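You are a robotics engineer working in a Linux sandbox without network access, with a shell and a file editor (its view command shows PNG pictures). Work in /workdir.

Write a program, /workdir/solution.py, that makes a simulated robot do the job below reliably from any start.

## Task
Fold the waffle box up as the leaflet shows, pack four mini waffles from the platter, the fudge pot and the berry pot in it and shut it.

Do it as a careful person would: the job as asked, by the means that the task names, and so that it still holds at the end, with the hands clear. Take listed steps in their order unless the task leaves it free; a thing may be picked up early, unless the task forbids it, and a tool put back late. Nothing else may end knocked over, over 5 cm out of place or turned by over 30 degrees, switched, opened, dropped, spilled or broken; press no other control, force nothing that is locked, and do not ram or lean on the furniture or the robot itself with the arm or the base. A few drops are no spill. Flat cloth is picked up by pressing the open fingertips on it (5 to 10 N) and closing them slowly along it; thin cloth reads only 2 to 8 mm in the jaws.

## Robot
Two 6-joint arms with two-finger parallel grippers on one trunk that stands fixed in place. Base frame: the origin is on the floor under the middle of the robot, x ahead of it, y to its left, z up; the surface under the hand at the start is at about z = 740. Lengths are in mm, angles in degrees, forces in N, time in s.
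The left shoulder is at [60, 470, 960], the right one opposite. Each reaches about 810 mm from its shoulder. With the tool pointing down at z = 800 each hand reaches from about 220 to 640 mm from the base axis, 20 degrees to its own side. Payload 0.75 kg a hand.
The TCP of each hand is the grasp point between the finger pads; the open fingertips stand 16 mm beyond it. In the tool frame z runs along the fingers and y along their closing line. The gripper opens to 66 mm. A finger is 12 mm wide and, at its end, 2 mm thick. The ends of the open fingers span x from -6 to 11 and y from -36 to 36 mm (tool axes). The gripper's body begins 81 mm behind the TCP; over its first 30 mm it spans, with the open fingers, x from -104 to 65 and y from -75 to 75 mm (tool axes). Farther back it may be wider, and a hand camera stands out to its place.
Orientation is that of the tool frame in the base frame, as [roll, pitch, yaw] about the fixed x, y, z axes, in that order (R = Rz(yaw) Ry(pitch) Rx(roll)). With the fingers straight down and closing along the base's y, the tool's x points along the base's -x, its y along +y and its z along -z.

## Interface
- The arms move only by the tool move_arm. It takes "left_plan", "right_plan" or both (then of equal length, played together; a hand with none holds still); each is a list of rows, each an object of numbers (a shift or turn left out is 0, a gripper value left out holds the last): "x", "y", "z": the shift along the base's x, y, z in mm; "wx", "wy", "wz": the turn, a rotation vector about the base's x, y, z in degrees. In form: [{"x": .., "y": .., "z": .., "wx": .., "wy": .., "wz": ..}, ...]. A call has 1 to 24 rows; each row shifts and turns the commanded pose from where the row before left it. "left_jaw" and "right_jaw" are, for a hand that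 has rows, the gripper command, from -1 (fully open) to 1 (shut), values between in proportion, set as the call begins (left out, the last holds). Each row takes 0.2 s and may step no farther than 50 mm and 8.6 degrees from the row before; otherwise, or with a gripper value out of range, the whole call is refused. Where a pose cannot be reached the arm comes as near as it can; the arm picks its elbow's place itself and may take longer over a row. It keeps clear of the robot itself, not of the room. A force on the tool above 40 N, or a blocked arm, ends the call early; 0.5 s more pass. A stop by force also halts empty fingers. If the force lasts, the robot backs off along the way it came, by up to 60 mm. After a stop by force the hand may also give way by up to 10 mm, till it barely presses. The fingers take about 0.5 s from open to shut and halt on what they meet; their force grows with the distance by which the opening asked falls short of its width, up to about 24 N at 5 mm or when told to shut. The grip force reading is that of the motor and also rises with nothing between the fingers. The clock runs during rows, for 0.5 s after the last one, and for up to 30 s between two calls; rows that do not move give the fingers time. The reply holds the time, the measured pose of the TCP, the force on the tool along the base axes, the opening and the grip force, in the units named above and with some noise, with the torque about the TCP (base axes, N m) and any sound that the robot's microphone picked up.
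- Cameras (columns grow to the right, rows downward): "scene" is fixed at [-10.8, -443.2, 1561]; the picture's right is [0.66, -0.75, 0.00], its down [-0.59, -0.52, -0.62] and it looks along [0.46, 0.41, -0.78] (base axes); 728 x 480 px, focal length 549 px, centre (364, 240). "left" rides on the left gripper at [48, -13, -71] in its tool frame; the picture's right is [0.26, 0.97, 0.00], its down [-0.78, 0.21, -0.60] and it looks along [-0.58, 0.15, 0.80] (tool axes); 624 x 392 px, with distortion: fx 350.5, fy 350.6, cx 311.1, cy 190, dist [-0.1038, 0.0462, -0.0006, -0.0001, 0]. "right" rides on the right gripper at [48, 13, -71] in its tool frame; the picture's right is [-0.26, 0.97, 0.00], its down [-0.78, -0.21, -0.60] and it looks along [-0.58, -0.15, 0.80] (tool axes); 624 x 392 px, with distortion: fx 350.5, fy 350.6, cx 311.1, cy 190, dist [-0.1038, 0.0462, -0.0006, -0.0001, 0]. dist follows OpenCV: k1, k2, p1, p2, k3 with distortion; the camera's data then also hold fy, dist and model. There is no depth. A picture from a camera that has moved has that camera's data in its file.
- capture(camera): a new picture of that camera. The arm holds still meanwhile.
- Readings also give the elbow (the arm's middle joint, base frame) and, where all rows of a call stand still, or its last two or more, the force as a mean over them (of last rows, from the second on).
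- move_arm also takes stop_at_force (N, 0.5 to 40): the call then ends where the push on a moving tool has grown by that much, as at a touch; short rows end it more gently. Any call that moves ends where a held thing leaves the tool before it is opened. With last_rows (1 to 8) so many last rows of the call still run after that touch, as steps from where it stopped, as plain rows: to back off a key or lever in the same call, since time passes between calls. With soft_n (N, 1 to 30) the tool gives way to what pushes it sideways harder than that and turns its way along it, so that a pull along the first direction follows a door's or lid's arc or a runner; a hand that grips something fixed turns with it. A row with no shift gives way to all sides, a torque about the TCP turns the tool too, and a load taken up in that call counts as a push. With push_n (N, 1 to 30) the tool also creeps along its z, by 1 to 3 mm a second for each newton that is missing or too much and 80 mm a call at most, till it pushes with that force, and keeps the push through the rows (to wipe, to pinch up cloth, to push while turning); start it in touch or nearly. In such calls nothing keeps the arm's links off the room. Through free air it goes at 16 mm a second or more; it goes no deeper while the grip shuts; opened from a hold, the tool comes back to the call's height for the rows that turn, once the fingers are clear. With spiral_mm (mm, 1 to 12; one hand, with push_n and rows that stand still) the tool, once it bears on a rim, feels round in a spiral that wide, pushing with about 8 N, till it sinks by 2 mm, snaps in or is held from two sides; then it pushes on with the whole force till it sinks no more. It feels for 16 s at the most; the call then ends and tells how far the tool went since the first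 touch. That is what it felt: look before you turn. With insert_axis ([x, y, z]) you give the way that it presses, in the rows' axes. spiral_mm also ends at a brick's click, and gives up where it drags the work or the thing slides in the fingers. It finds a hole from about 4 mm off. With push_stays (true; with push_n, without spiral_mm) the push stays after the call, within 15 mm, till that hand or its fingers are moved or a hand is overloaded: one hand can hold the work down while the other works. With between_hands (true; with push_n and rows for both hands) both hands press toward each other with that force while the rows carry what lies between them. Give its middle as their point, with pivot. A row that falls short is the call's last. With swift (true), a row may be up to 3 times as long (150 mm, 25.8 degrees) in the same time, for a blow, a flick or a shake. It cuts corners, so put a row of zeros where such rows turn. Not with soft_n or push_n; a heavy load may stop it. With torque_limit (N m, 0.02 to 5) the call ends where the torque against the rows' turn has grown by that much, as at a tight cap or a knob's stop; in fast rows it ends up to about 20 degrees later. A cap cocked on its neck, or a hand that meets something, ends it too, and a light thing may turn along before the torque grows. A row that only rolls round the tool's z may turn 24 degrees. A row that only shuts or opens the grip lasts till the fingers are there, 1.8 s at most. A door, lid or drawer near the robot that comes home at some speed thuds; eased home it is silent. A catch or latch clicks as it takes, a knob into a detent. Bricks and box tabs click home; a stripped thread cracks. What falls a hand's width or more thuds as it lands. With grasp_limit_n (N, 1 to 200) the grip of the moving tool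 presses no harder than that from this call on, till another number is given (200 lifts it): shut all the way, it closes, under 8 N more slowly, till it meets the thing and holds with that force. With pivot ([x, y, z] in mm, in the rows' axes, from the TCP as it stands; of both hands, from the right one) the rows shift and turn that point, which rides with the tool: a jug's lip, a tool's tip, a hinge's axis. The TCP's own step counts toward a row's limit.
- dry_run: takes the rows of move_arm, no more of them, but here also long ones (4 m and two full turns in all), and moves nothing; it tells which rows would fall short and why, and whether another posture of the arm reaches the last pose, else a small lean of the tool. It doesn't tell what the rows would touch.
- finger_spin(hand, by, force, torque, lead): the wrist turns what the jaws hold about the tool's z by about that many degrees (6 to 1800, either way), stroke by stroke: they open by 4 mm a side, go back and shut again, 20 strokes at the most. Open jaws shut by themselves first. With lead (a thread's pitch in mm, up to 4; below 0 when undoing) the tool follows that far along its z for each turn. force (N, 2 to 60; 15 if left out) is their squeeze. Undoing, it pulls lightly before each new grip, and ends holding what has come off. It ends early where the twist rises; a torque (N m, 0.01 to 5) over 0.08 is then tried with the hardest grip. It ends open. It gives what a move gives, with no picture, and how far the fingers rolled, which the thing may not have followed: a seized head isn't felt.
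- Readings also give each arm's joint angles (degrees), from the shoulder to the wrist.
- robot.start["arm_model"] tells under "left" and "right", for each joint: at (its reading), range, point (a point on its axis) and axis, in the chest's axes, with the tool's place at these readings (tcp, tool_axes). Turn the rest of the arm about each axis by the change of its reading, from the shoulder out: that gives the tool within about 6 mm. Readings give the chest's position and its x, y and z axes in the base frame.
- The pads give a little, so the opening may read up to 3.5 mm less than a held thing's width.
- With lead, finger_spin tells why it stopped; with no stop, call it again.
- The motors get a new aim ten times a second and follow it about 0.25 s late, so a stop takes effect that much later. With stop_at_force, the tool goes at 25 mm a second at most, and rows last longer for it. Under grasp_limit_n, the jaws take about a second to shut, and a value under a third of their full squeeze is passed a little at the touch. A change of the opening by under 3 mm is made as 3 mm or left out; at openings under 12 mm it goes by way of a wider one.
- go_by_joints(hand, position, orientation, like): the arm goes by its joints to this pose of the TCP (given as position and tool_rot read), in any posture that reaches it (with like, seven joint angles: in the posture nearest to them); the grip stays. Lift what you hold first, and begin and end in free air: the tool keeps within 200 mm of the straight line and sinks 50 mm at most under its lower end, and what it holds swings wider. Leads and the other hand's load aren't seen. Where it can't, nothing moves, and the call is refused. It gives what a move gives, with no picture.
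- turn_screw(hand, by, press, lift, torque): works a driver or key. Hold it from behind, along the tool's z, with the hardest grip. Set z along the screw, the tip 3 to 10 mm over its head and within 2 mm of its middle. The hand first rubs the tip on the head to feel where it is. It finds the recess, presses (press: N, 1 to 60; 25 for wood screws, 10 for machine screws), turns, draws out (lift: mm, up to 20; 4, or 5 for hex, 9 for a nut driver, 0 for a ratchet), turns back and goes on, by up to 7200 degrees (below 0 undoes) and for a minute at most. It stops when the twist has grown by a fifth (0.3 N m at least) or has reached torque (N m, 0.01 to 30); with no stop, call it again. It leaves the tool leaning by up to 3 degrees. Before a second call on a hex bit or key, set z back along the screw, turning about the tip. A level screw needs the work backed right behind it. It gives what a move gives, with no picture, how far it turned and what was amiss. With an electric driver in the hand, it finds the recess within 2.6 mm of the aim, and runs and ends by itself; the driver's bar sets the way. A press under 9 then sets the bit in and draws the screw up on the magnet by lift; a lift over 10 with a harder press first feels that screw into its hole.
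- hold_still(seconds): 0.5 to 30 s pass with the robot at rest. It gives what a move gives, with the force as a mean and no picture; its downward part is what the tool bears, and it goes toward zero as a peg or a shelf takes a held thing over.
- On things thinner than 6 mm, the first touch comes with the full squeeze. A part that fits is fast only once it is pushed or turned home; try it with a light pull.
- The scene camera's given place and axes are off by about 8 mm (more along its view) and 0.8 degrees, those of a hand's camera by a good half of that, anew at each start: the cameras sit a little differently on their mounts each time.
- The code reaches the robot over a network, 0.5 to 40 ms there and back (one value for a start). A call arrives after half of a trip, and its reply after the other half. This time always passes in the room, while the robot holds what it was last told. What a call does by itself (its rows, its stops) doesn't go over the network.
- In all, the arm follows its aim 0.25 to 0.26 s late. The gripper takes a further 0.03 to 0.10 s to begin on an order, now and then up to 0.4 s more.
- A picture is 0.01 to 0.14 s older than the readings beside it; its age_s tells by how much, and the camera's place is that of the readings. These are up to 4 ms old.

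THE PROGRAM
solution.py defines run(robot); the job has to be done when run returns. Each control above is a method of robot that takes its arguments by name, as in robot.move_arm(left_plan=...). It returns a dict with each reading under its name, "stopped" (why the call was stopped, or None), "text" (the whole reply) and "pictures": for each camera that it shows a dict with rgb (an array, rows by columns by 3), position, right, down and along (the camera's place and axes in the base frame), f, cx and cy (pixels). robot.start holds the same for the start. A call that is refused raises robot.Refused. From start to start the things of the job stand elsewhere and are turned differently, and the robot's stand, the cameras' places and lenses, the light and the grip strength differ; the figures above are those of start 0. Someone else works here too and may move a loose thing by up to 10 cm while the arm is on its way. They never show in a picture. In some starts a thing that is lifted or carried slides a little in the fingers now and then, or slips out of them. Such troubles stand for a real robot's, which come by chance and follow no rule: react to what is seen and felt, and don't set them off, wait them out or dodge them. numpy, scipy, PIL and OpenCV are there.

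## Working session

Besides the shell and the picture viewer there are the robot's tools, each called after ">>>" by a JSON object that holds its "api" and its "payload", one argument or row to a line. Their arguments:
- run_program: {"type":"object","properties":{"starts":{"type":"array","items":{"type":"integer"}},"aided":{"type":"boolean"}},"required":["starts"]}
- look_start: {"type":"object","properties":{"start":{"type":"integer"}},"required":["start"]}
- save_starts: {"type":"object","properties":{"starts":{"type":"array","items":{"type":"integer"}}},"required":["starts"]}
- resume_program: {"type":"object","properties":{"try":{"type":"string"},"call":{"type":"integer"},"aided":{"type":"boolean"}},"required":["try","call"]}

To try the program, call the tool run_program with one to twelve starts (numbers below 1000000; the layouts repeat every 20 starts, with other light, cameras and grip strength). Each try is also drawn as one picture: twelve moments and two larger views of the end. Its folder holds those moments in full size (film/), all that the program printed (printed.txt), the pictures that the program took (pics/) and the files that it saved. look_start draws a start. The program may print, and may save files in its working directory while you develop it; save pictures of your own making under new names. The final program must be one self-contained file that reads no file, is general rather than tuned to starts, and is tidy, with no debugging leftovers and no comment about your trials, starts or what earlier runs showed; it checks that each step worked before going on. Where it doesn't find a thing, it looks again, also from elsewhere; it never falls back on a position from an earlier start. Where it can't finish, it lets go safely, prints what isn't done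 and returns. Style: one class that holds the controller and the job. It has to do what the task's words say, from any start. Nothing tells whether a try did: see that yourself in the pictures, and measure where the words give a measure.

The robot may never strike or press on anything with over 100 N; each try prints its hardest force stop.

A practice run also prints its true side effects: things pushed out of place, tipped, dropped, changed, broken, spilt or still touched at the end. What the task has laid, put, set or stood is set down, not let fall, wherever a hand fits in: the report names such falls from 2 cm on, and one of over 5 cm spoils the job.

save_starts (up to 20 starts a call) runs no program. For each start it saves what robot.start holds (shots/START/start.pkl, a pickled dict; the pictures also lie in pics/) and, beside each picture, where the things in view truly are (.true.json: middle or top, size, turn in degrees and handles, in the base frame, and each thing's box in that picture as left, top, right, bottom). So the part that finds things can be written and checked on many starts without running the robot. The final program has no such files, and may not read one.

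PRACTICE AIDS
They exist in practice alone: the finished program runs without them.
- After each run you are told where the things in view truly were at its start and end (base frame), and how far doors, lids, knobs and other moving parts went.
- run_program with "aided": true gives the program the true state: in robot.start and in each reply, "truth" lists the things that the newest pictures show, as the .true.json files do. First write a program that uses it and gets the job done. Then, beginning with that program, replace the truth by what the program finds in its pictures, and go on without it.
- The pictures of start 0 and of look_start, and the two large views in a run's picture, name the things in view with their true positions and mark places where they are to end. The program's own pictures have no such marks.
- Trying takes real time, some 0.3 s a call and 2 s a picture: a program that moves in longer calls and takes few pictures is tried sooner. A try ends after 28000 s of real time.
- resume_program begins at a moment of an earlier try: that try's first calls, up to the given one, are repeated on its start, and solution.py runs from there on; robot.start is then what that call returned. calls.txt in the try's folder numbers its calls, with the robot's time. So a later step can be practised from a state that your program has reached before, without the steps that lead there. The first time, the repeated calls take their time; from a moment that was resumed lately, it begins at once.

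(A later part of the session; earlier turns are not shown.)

```bash
cd /workdir && wc -l src/*.py dev/*.py && ls runs | tail -20
```

```text
   152 src/a_base.py
   283 src/b_box.py
   132 src/c_goods.py
   144 src/d_poses.py
   290 src/e_ctl.py
   376 src/f_fold.py
   196 src/g_pack.py
    70 src/h_run.py
     4 src/z_main.py
    47 dev/boxmodel.py
    12 dev/build.py
    37 dev/cam.py
   126 dev/ctl.py
   202 dev/exp.py
    60 dev/fit.py
     8 dev/g0.py
    40 dev/g1.py
    14 dev/g2.py
    13 dev/g3.py
   118 dev/hooks.py
   103 dev/lib.py
    16 dev/mont.py
    44 dev/off.py
    10 dev/p1.py
    11 dev/p2.py
    22 dev/p3.py
    28 dev/p4.py
    12 dev/p5.py
    19 dev/p6.py
    12 dev/p7.py
     7 dev/plot.py
    17 dev/rc.py
    18 dev/reach.py
    24 dev/seq_front.py
    15 dev/t1.py
    22 dev/t10.py
    10 dev/t11.py
     5 dev/t12.py
    15 dev/t13.py
    25 dev/t14.py
    38 dev/t2.py
    40 dev/t3.py
    18 dev/t4.py
    17 dev/t5.py
    14 dev/t6.py
    23 dev/t7.py
    13 dev/t8.py
    17 dev/t9.py
     6 dev/trial.py
     8 dev/u1.py
     5 dev/u10.py
    10 dev/u11.py
    14 dev/u2.py
    19 dev/u3.py
    24 dev/u4.py
    16 dev/u5.py
    28 dev/u6.py
    15 dev/u7.py
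    19 dev/u8.py
    61 dev/u9.py
    29 dev/v1.py
     7 dev/v2.py
    29 dev/w1.py
    23 dev/w2.py
    44 dev/w3.py
  3296 total
094_start21
094_start26
094_start5
094_start8
095_start2
096_start8
097_start8
098_start2
099_start1
099_start10
099_start11
099_start14
099_start15
099_start16
099_start3
099_start4
099_start6
099_start7
099_start8
099_start9
```

```bash
cd /workdir && cat src/a_base.py src/b_box.py
```

```text
"""Fold the waffle box, pack four waffles and two pots in it, and shut it.

Lengths are in mm, angles in degrees, forces in N. Places are given in the box's frame unless
said otherwise: its origin lies on the table under the middle of the box's floor, y runs toward
the lid and x away from the robot. A pose is (place, axes, tip): the point `tip` of the tool is
at `place` and the tool's axes are the columns of `axes`.
"""
import re
from contextlib import suppress
from functools import partial
from types import SimpleNamespace

import cv2
import numpy as np
from scipy.spatial.transform import Rotation

LEFT, RIGHT, SCENE = "left", "right", "scene"
HANDS = (LEFT, RIGHT)
TABLE = 740.0        # height of the table top
TABLE_EDGE = 290.0   # from this x on there is table under the work
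TRIES = 4            # for each step of the job
X, Y, Z = np.eye(3)


# ------------------------------------------------------------------------------ geometry

def vec(*values):
    return np.array(values, float)


def unit(v):
    return v / np.linalg.norm(v, axis=-1, keepdims=True)


def cos(angle):
    return np.cos(np.radians(angle))


def sin(angle):
    return np.sin(np.radians(angle))


def atan(rise, run):
    return np.degrees(np.arctan2(rise, run))


def wrap(angle, period=360):
    return (angle + period / 2) % period - period / 2


def turn(rotation_vector):
    return cv2.Rodrigues(np.radians(rotation_vector))[0]


def turn_between(start, end):
    return Rotation.from_matrix(end @ start.T).as_rotvec(degrees=True)


def steps(start, end, count):
    """Evenly spaced values after `start`, up to `end`."""
    return np.linspace(start, end, count + 1)[1:]


def tool_axes(along, closing):
    return np.column_stack([np.cross(closing, along), closing, along])


def leaning(azimuth, tilt, roll=0):
    """Axes of a tool that points down and, by `tilt`, toward `azimuth`."""
    return turn(azimuth * Z) @ turn(-tilt * Y) @ tool_axes(-Z, Y) @ turn(roll * Z)


def twist(axis, point):
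    """Motion per degree about a line, as (turn, shift of the origin)."""
    return np.radians(np.r_[axis, np.cross(point, axis)])


# ----------------------------------------------------------------------------- arm model

JOINT_LOW = vec(-175, -104, 2, -175, -105, -175)
JOINT_HIGH = vec(175, 70, 178, 175, 126, 175)
UPPER_ARM, FOREARM, HAND_LENGTH = vec(60, 0, 300), 300.0, 199.7
SAG = vec(0, 0.132, 0.156, 1.1, 0.66, 2.0)        # lag per N m of the arm's own weight
GIVE = vec(0.6, 0.22, 0.2, 1.1, 0.5, 2.5)         # lag per N m of a push at the fingers
PLAY = vec(0.16, 0.19, 0.21, 0.17, 0.2, 0.15)     # dead band of the friction
PLAY_PER_LOAD = vec(0, 0.072, 0.031, 0, 0.1, 0)
FINGER = [((-3.5, 10), (-1.5, 3), 17.5), ((-28, 26), (0, 33), -40)]  # x, y spans at two z
LEVER = np.radians([600, 600, 450, 100, 200, 20])  # fingertip travel per degree


def footing(hand, error):
    """The shoulder's place and the axes that the arm stands on, given its shift and tilt."""
    root = vec(60, 470 if hand == LEFT else -470, 960) + error[:3]
    return root, turn(vec(*error[3:5], 0))


def linkage(hand, joints, error=np.zeros(5)):
    """Joint axes, a point on each, and the tool's place and axes, in the base frame."""
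    mirror = -1 if hand == LEFT else 1
    root, stand = footing(hand, error)
    base = stand @ turn(mirror * joints[0] * Z)
    fore = base @ turn((joints[1] + joints[2]) * Y)
    rolled = fore @ turn(mirror * joints[3] * Z)
    tool = rolled @ turn(joints[4] * Y) @ turn(mirror * joints[5] * Z)
    elbow = root + base @ turn(joints[1] * Y) @ UPPER_ARM
    wrist = elbow + FOREARM * fore[:, 2]
    return SimpleNamespace(
        axes=np.array([mirror * base[:, 2], base[:, 1], base[:, 1], mirror * fore[:, 2],
                       rolled[:, 1], mirror * tool[:, 2]]),
        points=np.array([root, root, elbow, wrist, wrist, wrist]),
        tcp=wrist + HAND_LENGTH * tool[:, 2], tool=tool)


def joints_for(hand, tcp, tool, near=None, error=np.zeros(5)):
    """Joint angles for a pose of the TCP, in the posture nearest to `near`."""
    mirror = -1 if hand == LEFT else 1
    root, stand = footing(hand, error)
    wrist, tool = stand.T @ (tcp - HAND_LENGTH * tool[:, 2] - root), stand.T @ tool
    span, upper = np.linalg.norm(wrist), np.linalg.norm(UPPER_ARM)
    if span > upper + FOREARM - 0.5:
        raise RuntimeError(f"a pose is beyond the {hand} arm's reach")
    azimuth, slope = atan(wrist[1], wrist[0]), atan(np.hypot(*wrist[:2]), wrist[2])
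    back, on = (np.degrees(np.arccos((a * a + span * span - b * b) / (2 * a * span)))
                for a, b in ((upper, FOREARM), (FOREARM, upper)))
    lift = slope - back - atan(UPPER_ARM[0], UPPER_ARM[2])
    rest = (turn(azimuth * Z) @ turn((slope + on) * Y)).T @ tool
    postures = [vec(mirror * azimuth, lift, slope + on - lift,
                    mirror * atan(k * rest[1, 2], k * rest[0, 2]),
                    k * np.degrees(np.arccos(np.clip(rest[2, 2], -1, 1))),
                    mirror * atan(k * rest[2, 1], -k * rest[2, 0])) for k in (1, -1)]
    if near is None:
        return postures[0]
    return min((near + wrap(p - near) for p in postures), key=lambda p: np.abs(p - near).sum())


def joint_margin(joints):
    return min((joints - JOINT_LOW).min(), (JOINT_HIGH - joints).min())


def weight_torques(hand, joints):
    arm = linkage(hand, joints)
    upper, fore = np.diff(arm.points[1:4], axis=0)
    held = 0.82 * arm.tool @ vec(-12, 0, 80)
    moments = [0 * Z, 2.1 * upper + 1.28 * fore + held, 1.28 * fore + held, held, held, held]
    return (arm.axes * np.cross(moments, -9.81e-3 * Z)).sum(1)


def push_torques(hand, joints, force, tip):
    arm = linkage(hand, joints)
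    return (arm.axes * np.cross(arm.tcp + arm.tool @ tip - arm.points, force)).sum(1) / 1000


# ------------------------------------------------------------------------- the box's card

HALF_CARD = 1.5
SIDE_HINGE, EAR_HINGE, END_HINGE, WING_HINGE = 91.7, 93.2, 96.7, 87.3
WALL, WALL_TOP, INNER_WALL, LID = 51.0, 6.8, 48.2, 183.2
SIDES = {-1: "near", 1: "far"}
ENDS = {-1: "front", 1: "back"}


def card_panels():
    """Each panel's parent, hinge point, hinge axis and convex outlines on the flat blank."""
    def strip(y0, half0, y1, half1, middle=0):
        return [(middle - half0, y0), (middle + half0, y0),
                (middle + half1, y1), (middle - half1, y1)]

    side = [(91.7, -93.2), (142.5, -93.2), (142.5, 93.2), (91.7, 93.2)]
    ear = [(95.4, 93.2), (140.6, 93.2), (140.6, 132.5), (130.3, 152.4), (95.4, 152.4)]
    wing = [(87.3, 154), (97.7, 157.8), (107.7, 165), (116.3, 175.4), (130, 201.7),
            (130, 307.2), (87.3, 323.7)]
    tabs = [strip(-202.6, 18, -205.6, 16, middle) for middle in (-50, 50)]
    panels = {
        "floor": (None, -END_HINGE * Y, X, [strip(-96.7, 91.7, 96.7, 91.7)]),
        "front wall": ("floor", -END_HINGE * Y, -X, [strip(-96.7, 93, -147.6, 93)]),
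        "wall top": ("front wall", -147.6 * Y, -X, [strip(-147.6, 89, -154.4, 89)]),
        "inner wall": ("wall top", -154.4 * Y, -X, [strip(-154.4, 88.8, -202.6, 86)] + tabs),
        "back wall": ("floor", END_HINGE * Y, X, [strip(96.7, 91.5, 147.8, 91.5)]),
        "lid": ("back wall", 147.8 * Y, X, [strip(147.8, 87.3, 331, 87.3)]),
        "flap": ("lid", 331 * Y, X, [strip(331, 82.3, 374, 70.4)])}
    for sx, which in SIDES.items():
        panels[f"{which} side"] = ("floor", sx * SIDE_HINGE * X, -sx * Y, [side * vec(sx, 1)])
        panels[f"{which} wing"] = ("lid", sx * WING_HINGE * X, -sx * Y, [wing * vec(sx, 1)])
        for sy, end in ENDS.items():
            panels[f"{which} {end} ear"] = (f"{which} side", sy * EAR_HINGE * Y, sy * X,
                                            [ear * vec(sx, sy)])
    return panels


def card_model():
    """The panels as convex plates (bounding planes) with points along their rims."""
    panels = card_panels()
    names = list(panels)
    carried = np.eye(len(names), dtype=bool)
    planes, plate_panel, rim = [], [], []
    for index, (parent, _, _, outlines) in enumerate(panels.values()):
        if parent:
            carried[index] |= carried[names.index(parent)]
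        for outline in outlines:
            corners = np.c_[outline, np.zeros(len(outline))]
            faces = [(*Z, HALF_CARD), (*-Z, HALF_CARD)]
            for a, b in zip(corners, np.roll(corners, -1, 0)):
                out = unit(np.cross(b - a, Z))
                out *= np.sign(out @ (a - corners.mean(0)))
                faces.append((*out, out @ a))
                count = int(np.linalg.norm(b - a) / 5.5)
                rim += [(index, *(a + (b - a) * (k + 0.5) / count), *out) for k in range(count)]
            planes.append(faces + faces[:9 - len(faces)][:1] * (9 - len(faces)))
            plate_panel.append(index)
    rim = np.array(rim)
    return SimpleNamespace(panels=panels, names=names, carried=carried, planes=np.array(planes),
                           plate_panel=plate_panel, rim_panel=rim[:, 0].astype(int),
                           rim=rim[:, 1:4], rim_out=rim[:, 4:])


CARD = card_model()

# The state that the pictures are fitted with: the box's x, y and yaw, its folds, and the errors
# of the scene camera (shift, turn) and of each arm (its footing's shift and tilt, its six
# joints, its camera's shift and turn).
BOX = slice(0, 3)
FOLDS = slice(3, 3 + len(CARD.names))
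FOLD = {name: FOLDS.start + index for index, name in enumerate(CARD.names)}
ERRORS = {SCENE: slice(FOLDS.stop, FOLDS.stop + 6), LEFT: slice(FOLDS.stop + 6, FOLDS.stop + 23),
          RIGHT: slice(FOLDS.stop + 23, FOLDS.stop + 40)}
STATE_SIZE = FOLDS.stop + 40


def posed_card(state):
    """The card in the base frame, with the motion that each entry of the state gives it."""
    origin = vec(state[0], state[1], TABLE + HALF_CARD)
    frames = {None: (turn(state[2] * Z), origin)}
    twists = [np.r_[0 * X, X], np.r_[0 * Y, Y], twist(Z, origin)]
    for name, (parent, point, axis, _) in CARD.panels.items():
        axes, shift = frames[parent]
        folded = axes @ turn(state[FOLD[name]] * axis)
        frames[name] = (folded, shift + (axes - folded) @ point)
        twists.append(twist(axes @ axis, shift + axes @ point))
    axes, shift = (np.array([frames[name][k] for name in CARD.names]) for k in (0, 1))
    normals = np.einsum("pij,pkj->pki", axes[CARD.plate_panel], CARD.planes[..., :3])
    own = axes[CARD.rim_panel]
    return SimpleNamespace(
        twists=np.array(twists), normals=normals,
        offsets=CARD.planes[..., 3] + np.einsum("pki,pi->pk", normals, shift[CARD.plate_panel]),
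        rim=np.einsum("nij,nj->ni", own, CARD.rim) + shift[CARD.rim_panel],
        out=np.einsum("nij,nj->ni", own, CARD.rim_out), up=own[:, :, 2])


def hits_card(card, eye, points):
    """Which of the rays from `eye` through `points` meet the card."""
    room = (card.offsets - card.normals @ eye).T[:, :, None].astype(np.float32)
    speed = (card.normals.transpose(1, 0, 2) @ (points - eye).T + 1e-9).astype(np.float32)
    time = room / speed
    return (np.where(speed < 0, time, 0).max(0) < np.where(speed > 0, time, 1e9).min(0)).any(0)


# ------------------------------------------------------------------------------- pictures

def project(camera, points):
    """Pixels of base-frame points; those out of view land outside the picture."""
    local = (points - camera.eye) @ camera.axes
    flat = local[..., :2] / np.maximum(local[..., 2:], 1e-3)
    radius = (flat ** 2).sum(-1, keepdims=True).clip(0, 2)
    k1, k2, p1, p2, k3 = camera.distortion
    gain = 1 + radius * (k1 + radius * (k2 + radius * k3)) + 2 * flat @ [[p2], [p1]]
    return (camera.centre + camera.focal * (flat * gain + radius * [p2, p1])).clip(-1e4, 1e4)


def sample(image, pixels):
    """The image's values at a grid of pixels; NaN outside it."""
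    return cv2.remap(image, pixels.astype(np.float32), None, cv2.INTER_LINEAR,
                     borderValue=(np.nan,) * 4)


def table_grid(x_range, y_range, step, height=0):
    xs, ys = np.meshgrid(np.arange(*x_range, step), np.arange(*y_range, step), indexing="ij")
    return np.stack([xs, ys, np.full(xs.shape, TABLE + height)], -1).astype(float)


def tones(rgb):
    """Redness, blueness and brightness of each pixel, as logarithms."""
    red, green, blue = np.log(cv2.GaussianBlur(rgb.astype(np.float32), (0, 0), 0.7) + 3).T
    return np.ascontiguousarray(np.stack([red - green, blue - green, (red + green) / 2]).T)


def hide_fingers(picture, gap):
    """Blank out the fingers in a hand camera's picture: they mirror the colours around them."""
    arm = linkage(picture.name, picture.joints)
    for side in (-1, 1):
        corners = [(x, side * (gap / 2 + y), z) for xs, ys, z in FINGER for x in xs for y in ys]
        pixels = project(picture, arm.tcp + corners @ arm.tool.T).astype(np.int32)
        cv2.fillConvexPoly(picture.tone, cv2.convexHull(pixels), (np.nan,) * 3)


def palette(camera, tone):
    """The green table's tone and how much warmer the card is, or None if too little shows."""
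    seen = sample(tone, project(camera, table_grid((300, 700), (-520, 520), 4))).reshape(-1, 3)
    green = seen[(seen[:, 0] < -0.06) & (seen[:, 0] < seen[:, 1]) & (seen[:, 2] > 4.2)]
    if len(green) < 300:
        return None
    table = np.median(green, 0)
    warmth = (seen - table) @ (X - Y)
    card = warmth[(warmth > 0.3) & (warmth < 0.75)]
    return table, np.median(card) if len(card) > 300 else 0.44


def card_and_table(tone):
    """Warmth (0 on the table, 1 on the card), and which tones are card and which table."""
    red, blue, bright = np.moveaxis(tone, -1, 0)
    warmth = red - blue
    return (warmth, (warmth > 0.62) & (warmth < 2.2) & (bright > -1.1),
            (warmth < 0.28) & (red < 0.24) & (bright > -0.75))


def outline_offsets(card, camera, reach):
    """Seek the card's outline against the table within `reach` of where the model has it."""
    view = camera.eye - card.rim
    face = np.where(((view * card.up).sum(1) > 0) != ((view * card.out).sum(1) > 0), 1, -1)
    up = card.up * face[:, None]
    points = card.rim + HALF_CARD * up
    across = unit(np.cross(view, np.cross(card.up, card.out)))
    across *= np.sign((across * (card.out + up)).sum(1))[:, None]
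    pixel = np.linalg.norm(view, axis=1) / camera.focal[0]
    pixels = project(camera, points)
    index = np.flatnonzero((np.abs(pixels - camera.centre) < camera.centre + 10).all(1))
    for distance in (0.5, 4):
        beside = points[index] + distance * pixel[index, None] * across[index]
        index = index[~hits_card(card, camera.eye, beside)]
    if len(index) < 2:
        return None
    points, across, pixel, pixels = points[index], across[index], pixel[index], pixels[index]
    direction = project(camera, points + across * pixel[:, None]) - pixels
    limit = np.clip(reach / pixel, 2, 60)
    margin, half = 3, int(limit.max()) + 4
    offsets = np.arange(-half, half + 1.0)
    lines = sample(camera.tone, pixels[:, None] + offsets[:, None] * direction[:, None])
    warmth, is_card, is_table = card_and_table(lines)
    at = np.arange(margin - 1, len(offsets) - margin)
    inside, outside = at - margin + 1, at + margin
    level = (warmth[:, inside] + warmth[:, outside]) / 2
    above, below = warmth[:, at] - level, warmth[:, at + 1] - level
    crossing = is_card[:, inside] & is_table[:, outside] & (above >= 0) & (below < 0)
    place = np.where(crossing, offsets[at] + above / np.where(crossing, above - below, 1), 1e3)
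    offset = place[np.arange(len(index)), np.abs(place).argmin(1)]
    found = np.abs(offset) <= limit
    ray = points - camera.eye
    over_table = camera.eye[0] + ray[:, 0] * (TABLE - camera.eye[2]) / ray[:, 2] > TABLE_EDGE
    return SimpleNamespace(
        points=points, panel=CARD.rim_panel[index], offset=offset * pixel, found=found,
        noise=np.hypot(0.4 * pixel, 0.4), lever=np.c_[np.cross(points, across), across],
        wrong=~found & (is_table[:, half - margin] | is_card[:, half + margin] & over_table))


def aimed(picture, state):
    """A picture's camera with its errors taken out, and the motion that each error gives it."""
    error = state[ERRORS[picture.name]]
    if picture.name == SCENE:
        carrier, twists, eye, axes = np.eye(3), [], picture.eye, picture.axes
    else:
        read = linkage(picture.name, picture.joints)
        arm = linkage(picture.name, picture.joints + error[5:11], error)
        carrier, twists = arm.tool, [np.r_[0 * axis, axis] for axis in (X, Y, Z)]
        twists += [twist(axis, arm.points[0]) for axis in (X, Y)]
        twists += map(twist, arm.axes, arm.points)
        eye = arm.tcp + carrier @ read.tool.T @ (picture.eye - read.tcp)
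        axes = read.tool.T @ picture.axes
    eye = eye + carrier @ error[-6:-3]
    twists += [np.r_[0 * axis, axis] for axis in carrier.T]
    twists += [twist(axis, eye) for axis in carrier.T]
    return SimpleNamespace(**{**vars(picture), "eye": eye, "twists": np.array(twists),
                              "axes": carrier @ turn(error[-3:]) @ axes})


def fit_outline(pictures, start, expected, spread, reaches, ignored=()):
    """Fit the state to the card's outline; entries with no spread stay as they are."""
    state, free = start.copy(), spread > 0
    trusted = ~CARD.carried[:, [CARD.names.index(name) for name in ignored]].any(1)
    for reach in reaches:
        card, rows, offsets, noise = posed_card(state), [np.zeros((0, STATE_SIZE))], [[]], [[]]
        for picture in pictures:
            camera = aimed(picture, state)
            edge = outline_offsets(card, camera, reach)
            if edge:
                used = edge.found & trusted[edge.panel]
                row = np.zeros((used.sum(), STATE_SIZE))
                row[:, :FOLDS.stop] = edge.lever[used] @ card.twists.T
                row[:, FOLDS] *= CARD.carried[edge.panel[used]]
                row[:, ERRORS[picture.name]] = -edge.lever[used] @ camera.twists.T
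                rows.append(row)
                offsets.append(edge.offset[used])
                noise.append(np.hypot(edge.noise[used], reach / 5))
        rows, offsets, noise = np.vstack(rows)[:, free], np.hstack(offsets), np.hstack(noise)
        stiffness, change = spread[free] ** -2, np.zeros(free.sum())
        for _ in range(4):
            weighted = rows.T * (0.3 / (noise ** 2 + (offsets - rows @ change) ** 2))
            change = np.linalg.solve(weighted @ rows + np.diag(stiffness),
                                     weighted @ offsets + stiffness * (expected - state)[free])
        state[free] += change
    return state


def agreement(pictures, state):
    """How many points of the model's outline the pictures confirm, and how many they deny."""
    card, confirmed, denied = posed_card(state), 0.0, 0.0
    for picture in pictures:
        edge = outline_offsets(card, aimed(picture, state), 3)
        if edge:
            close = np.exp(-(edge.offset / edge.noise) ** 2 / 12)[edge.found]
            confirmed += close.sum()
            denied += edge.wrong.sum() + 0.5 * (1 - close).sum()
    return confirmed, denied


def search_table(picture, state, yaws):
    """The state with the box shifted and turned to where the picture shows its shape."""
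    camera, cell = aimed(picture, state), 5
    table = table_grid((-250, 1150), (-700, 850), cell)
    _, is_card, is_table = card_and_table(sample(camera.tone, project(camera, table)))
    seen = is_card.astype(np.float32) - is_table
    best, best_score = state, -np.inf
    for yaw in yaws:
        trial = state.copy()
        trial[2] = yaw
        around = table_grid(state[0] + vec(-420, 420), state[1] + vec(-420, 420), cell)
        shape = hits_card(posed_card(trial), camera.eye, around.reshape(-1, 3))
        shape = shape.reshape(around.shape[:2]).astype(np.uint8)
        template = 2.0 * shape - cv2.dilate(shape, np.ones((9, 9)))
        scores = cv2.matchTemplate(seen, template.astype(np.float32), cv2.TM_CCORR)
        if scores.max() > best_score:
            corner = np.unravel_index(scores.argmax(), scores.shape)
            trial[:2] += (table[corner] - around[0, 0])[:2]
            best, best_score = trial, scores.max()
    return best
```

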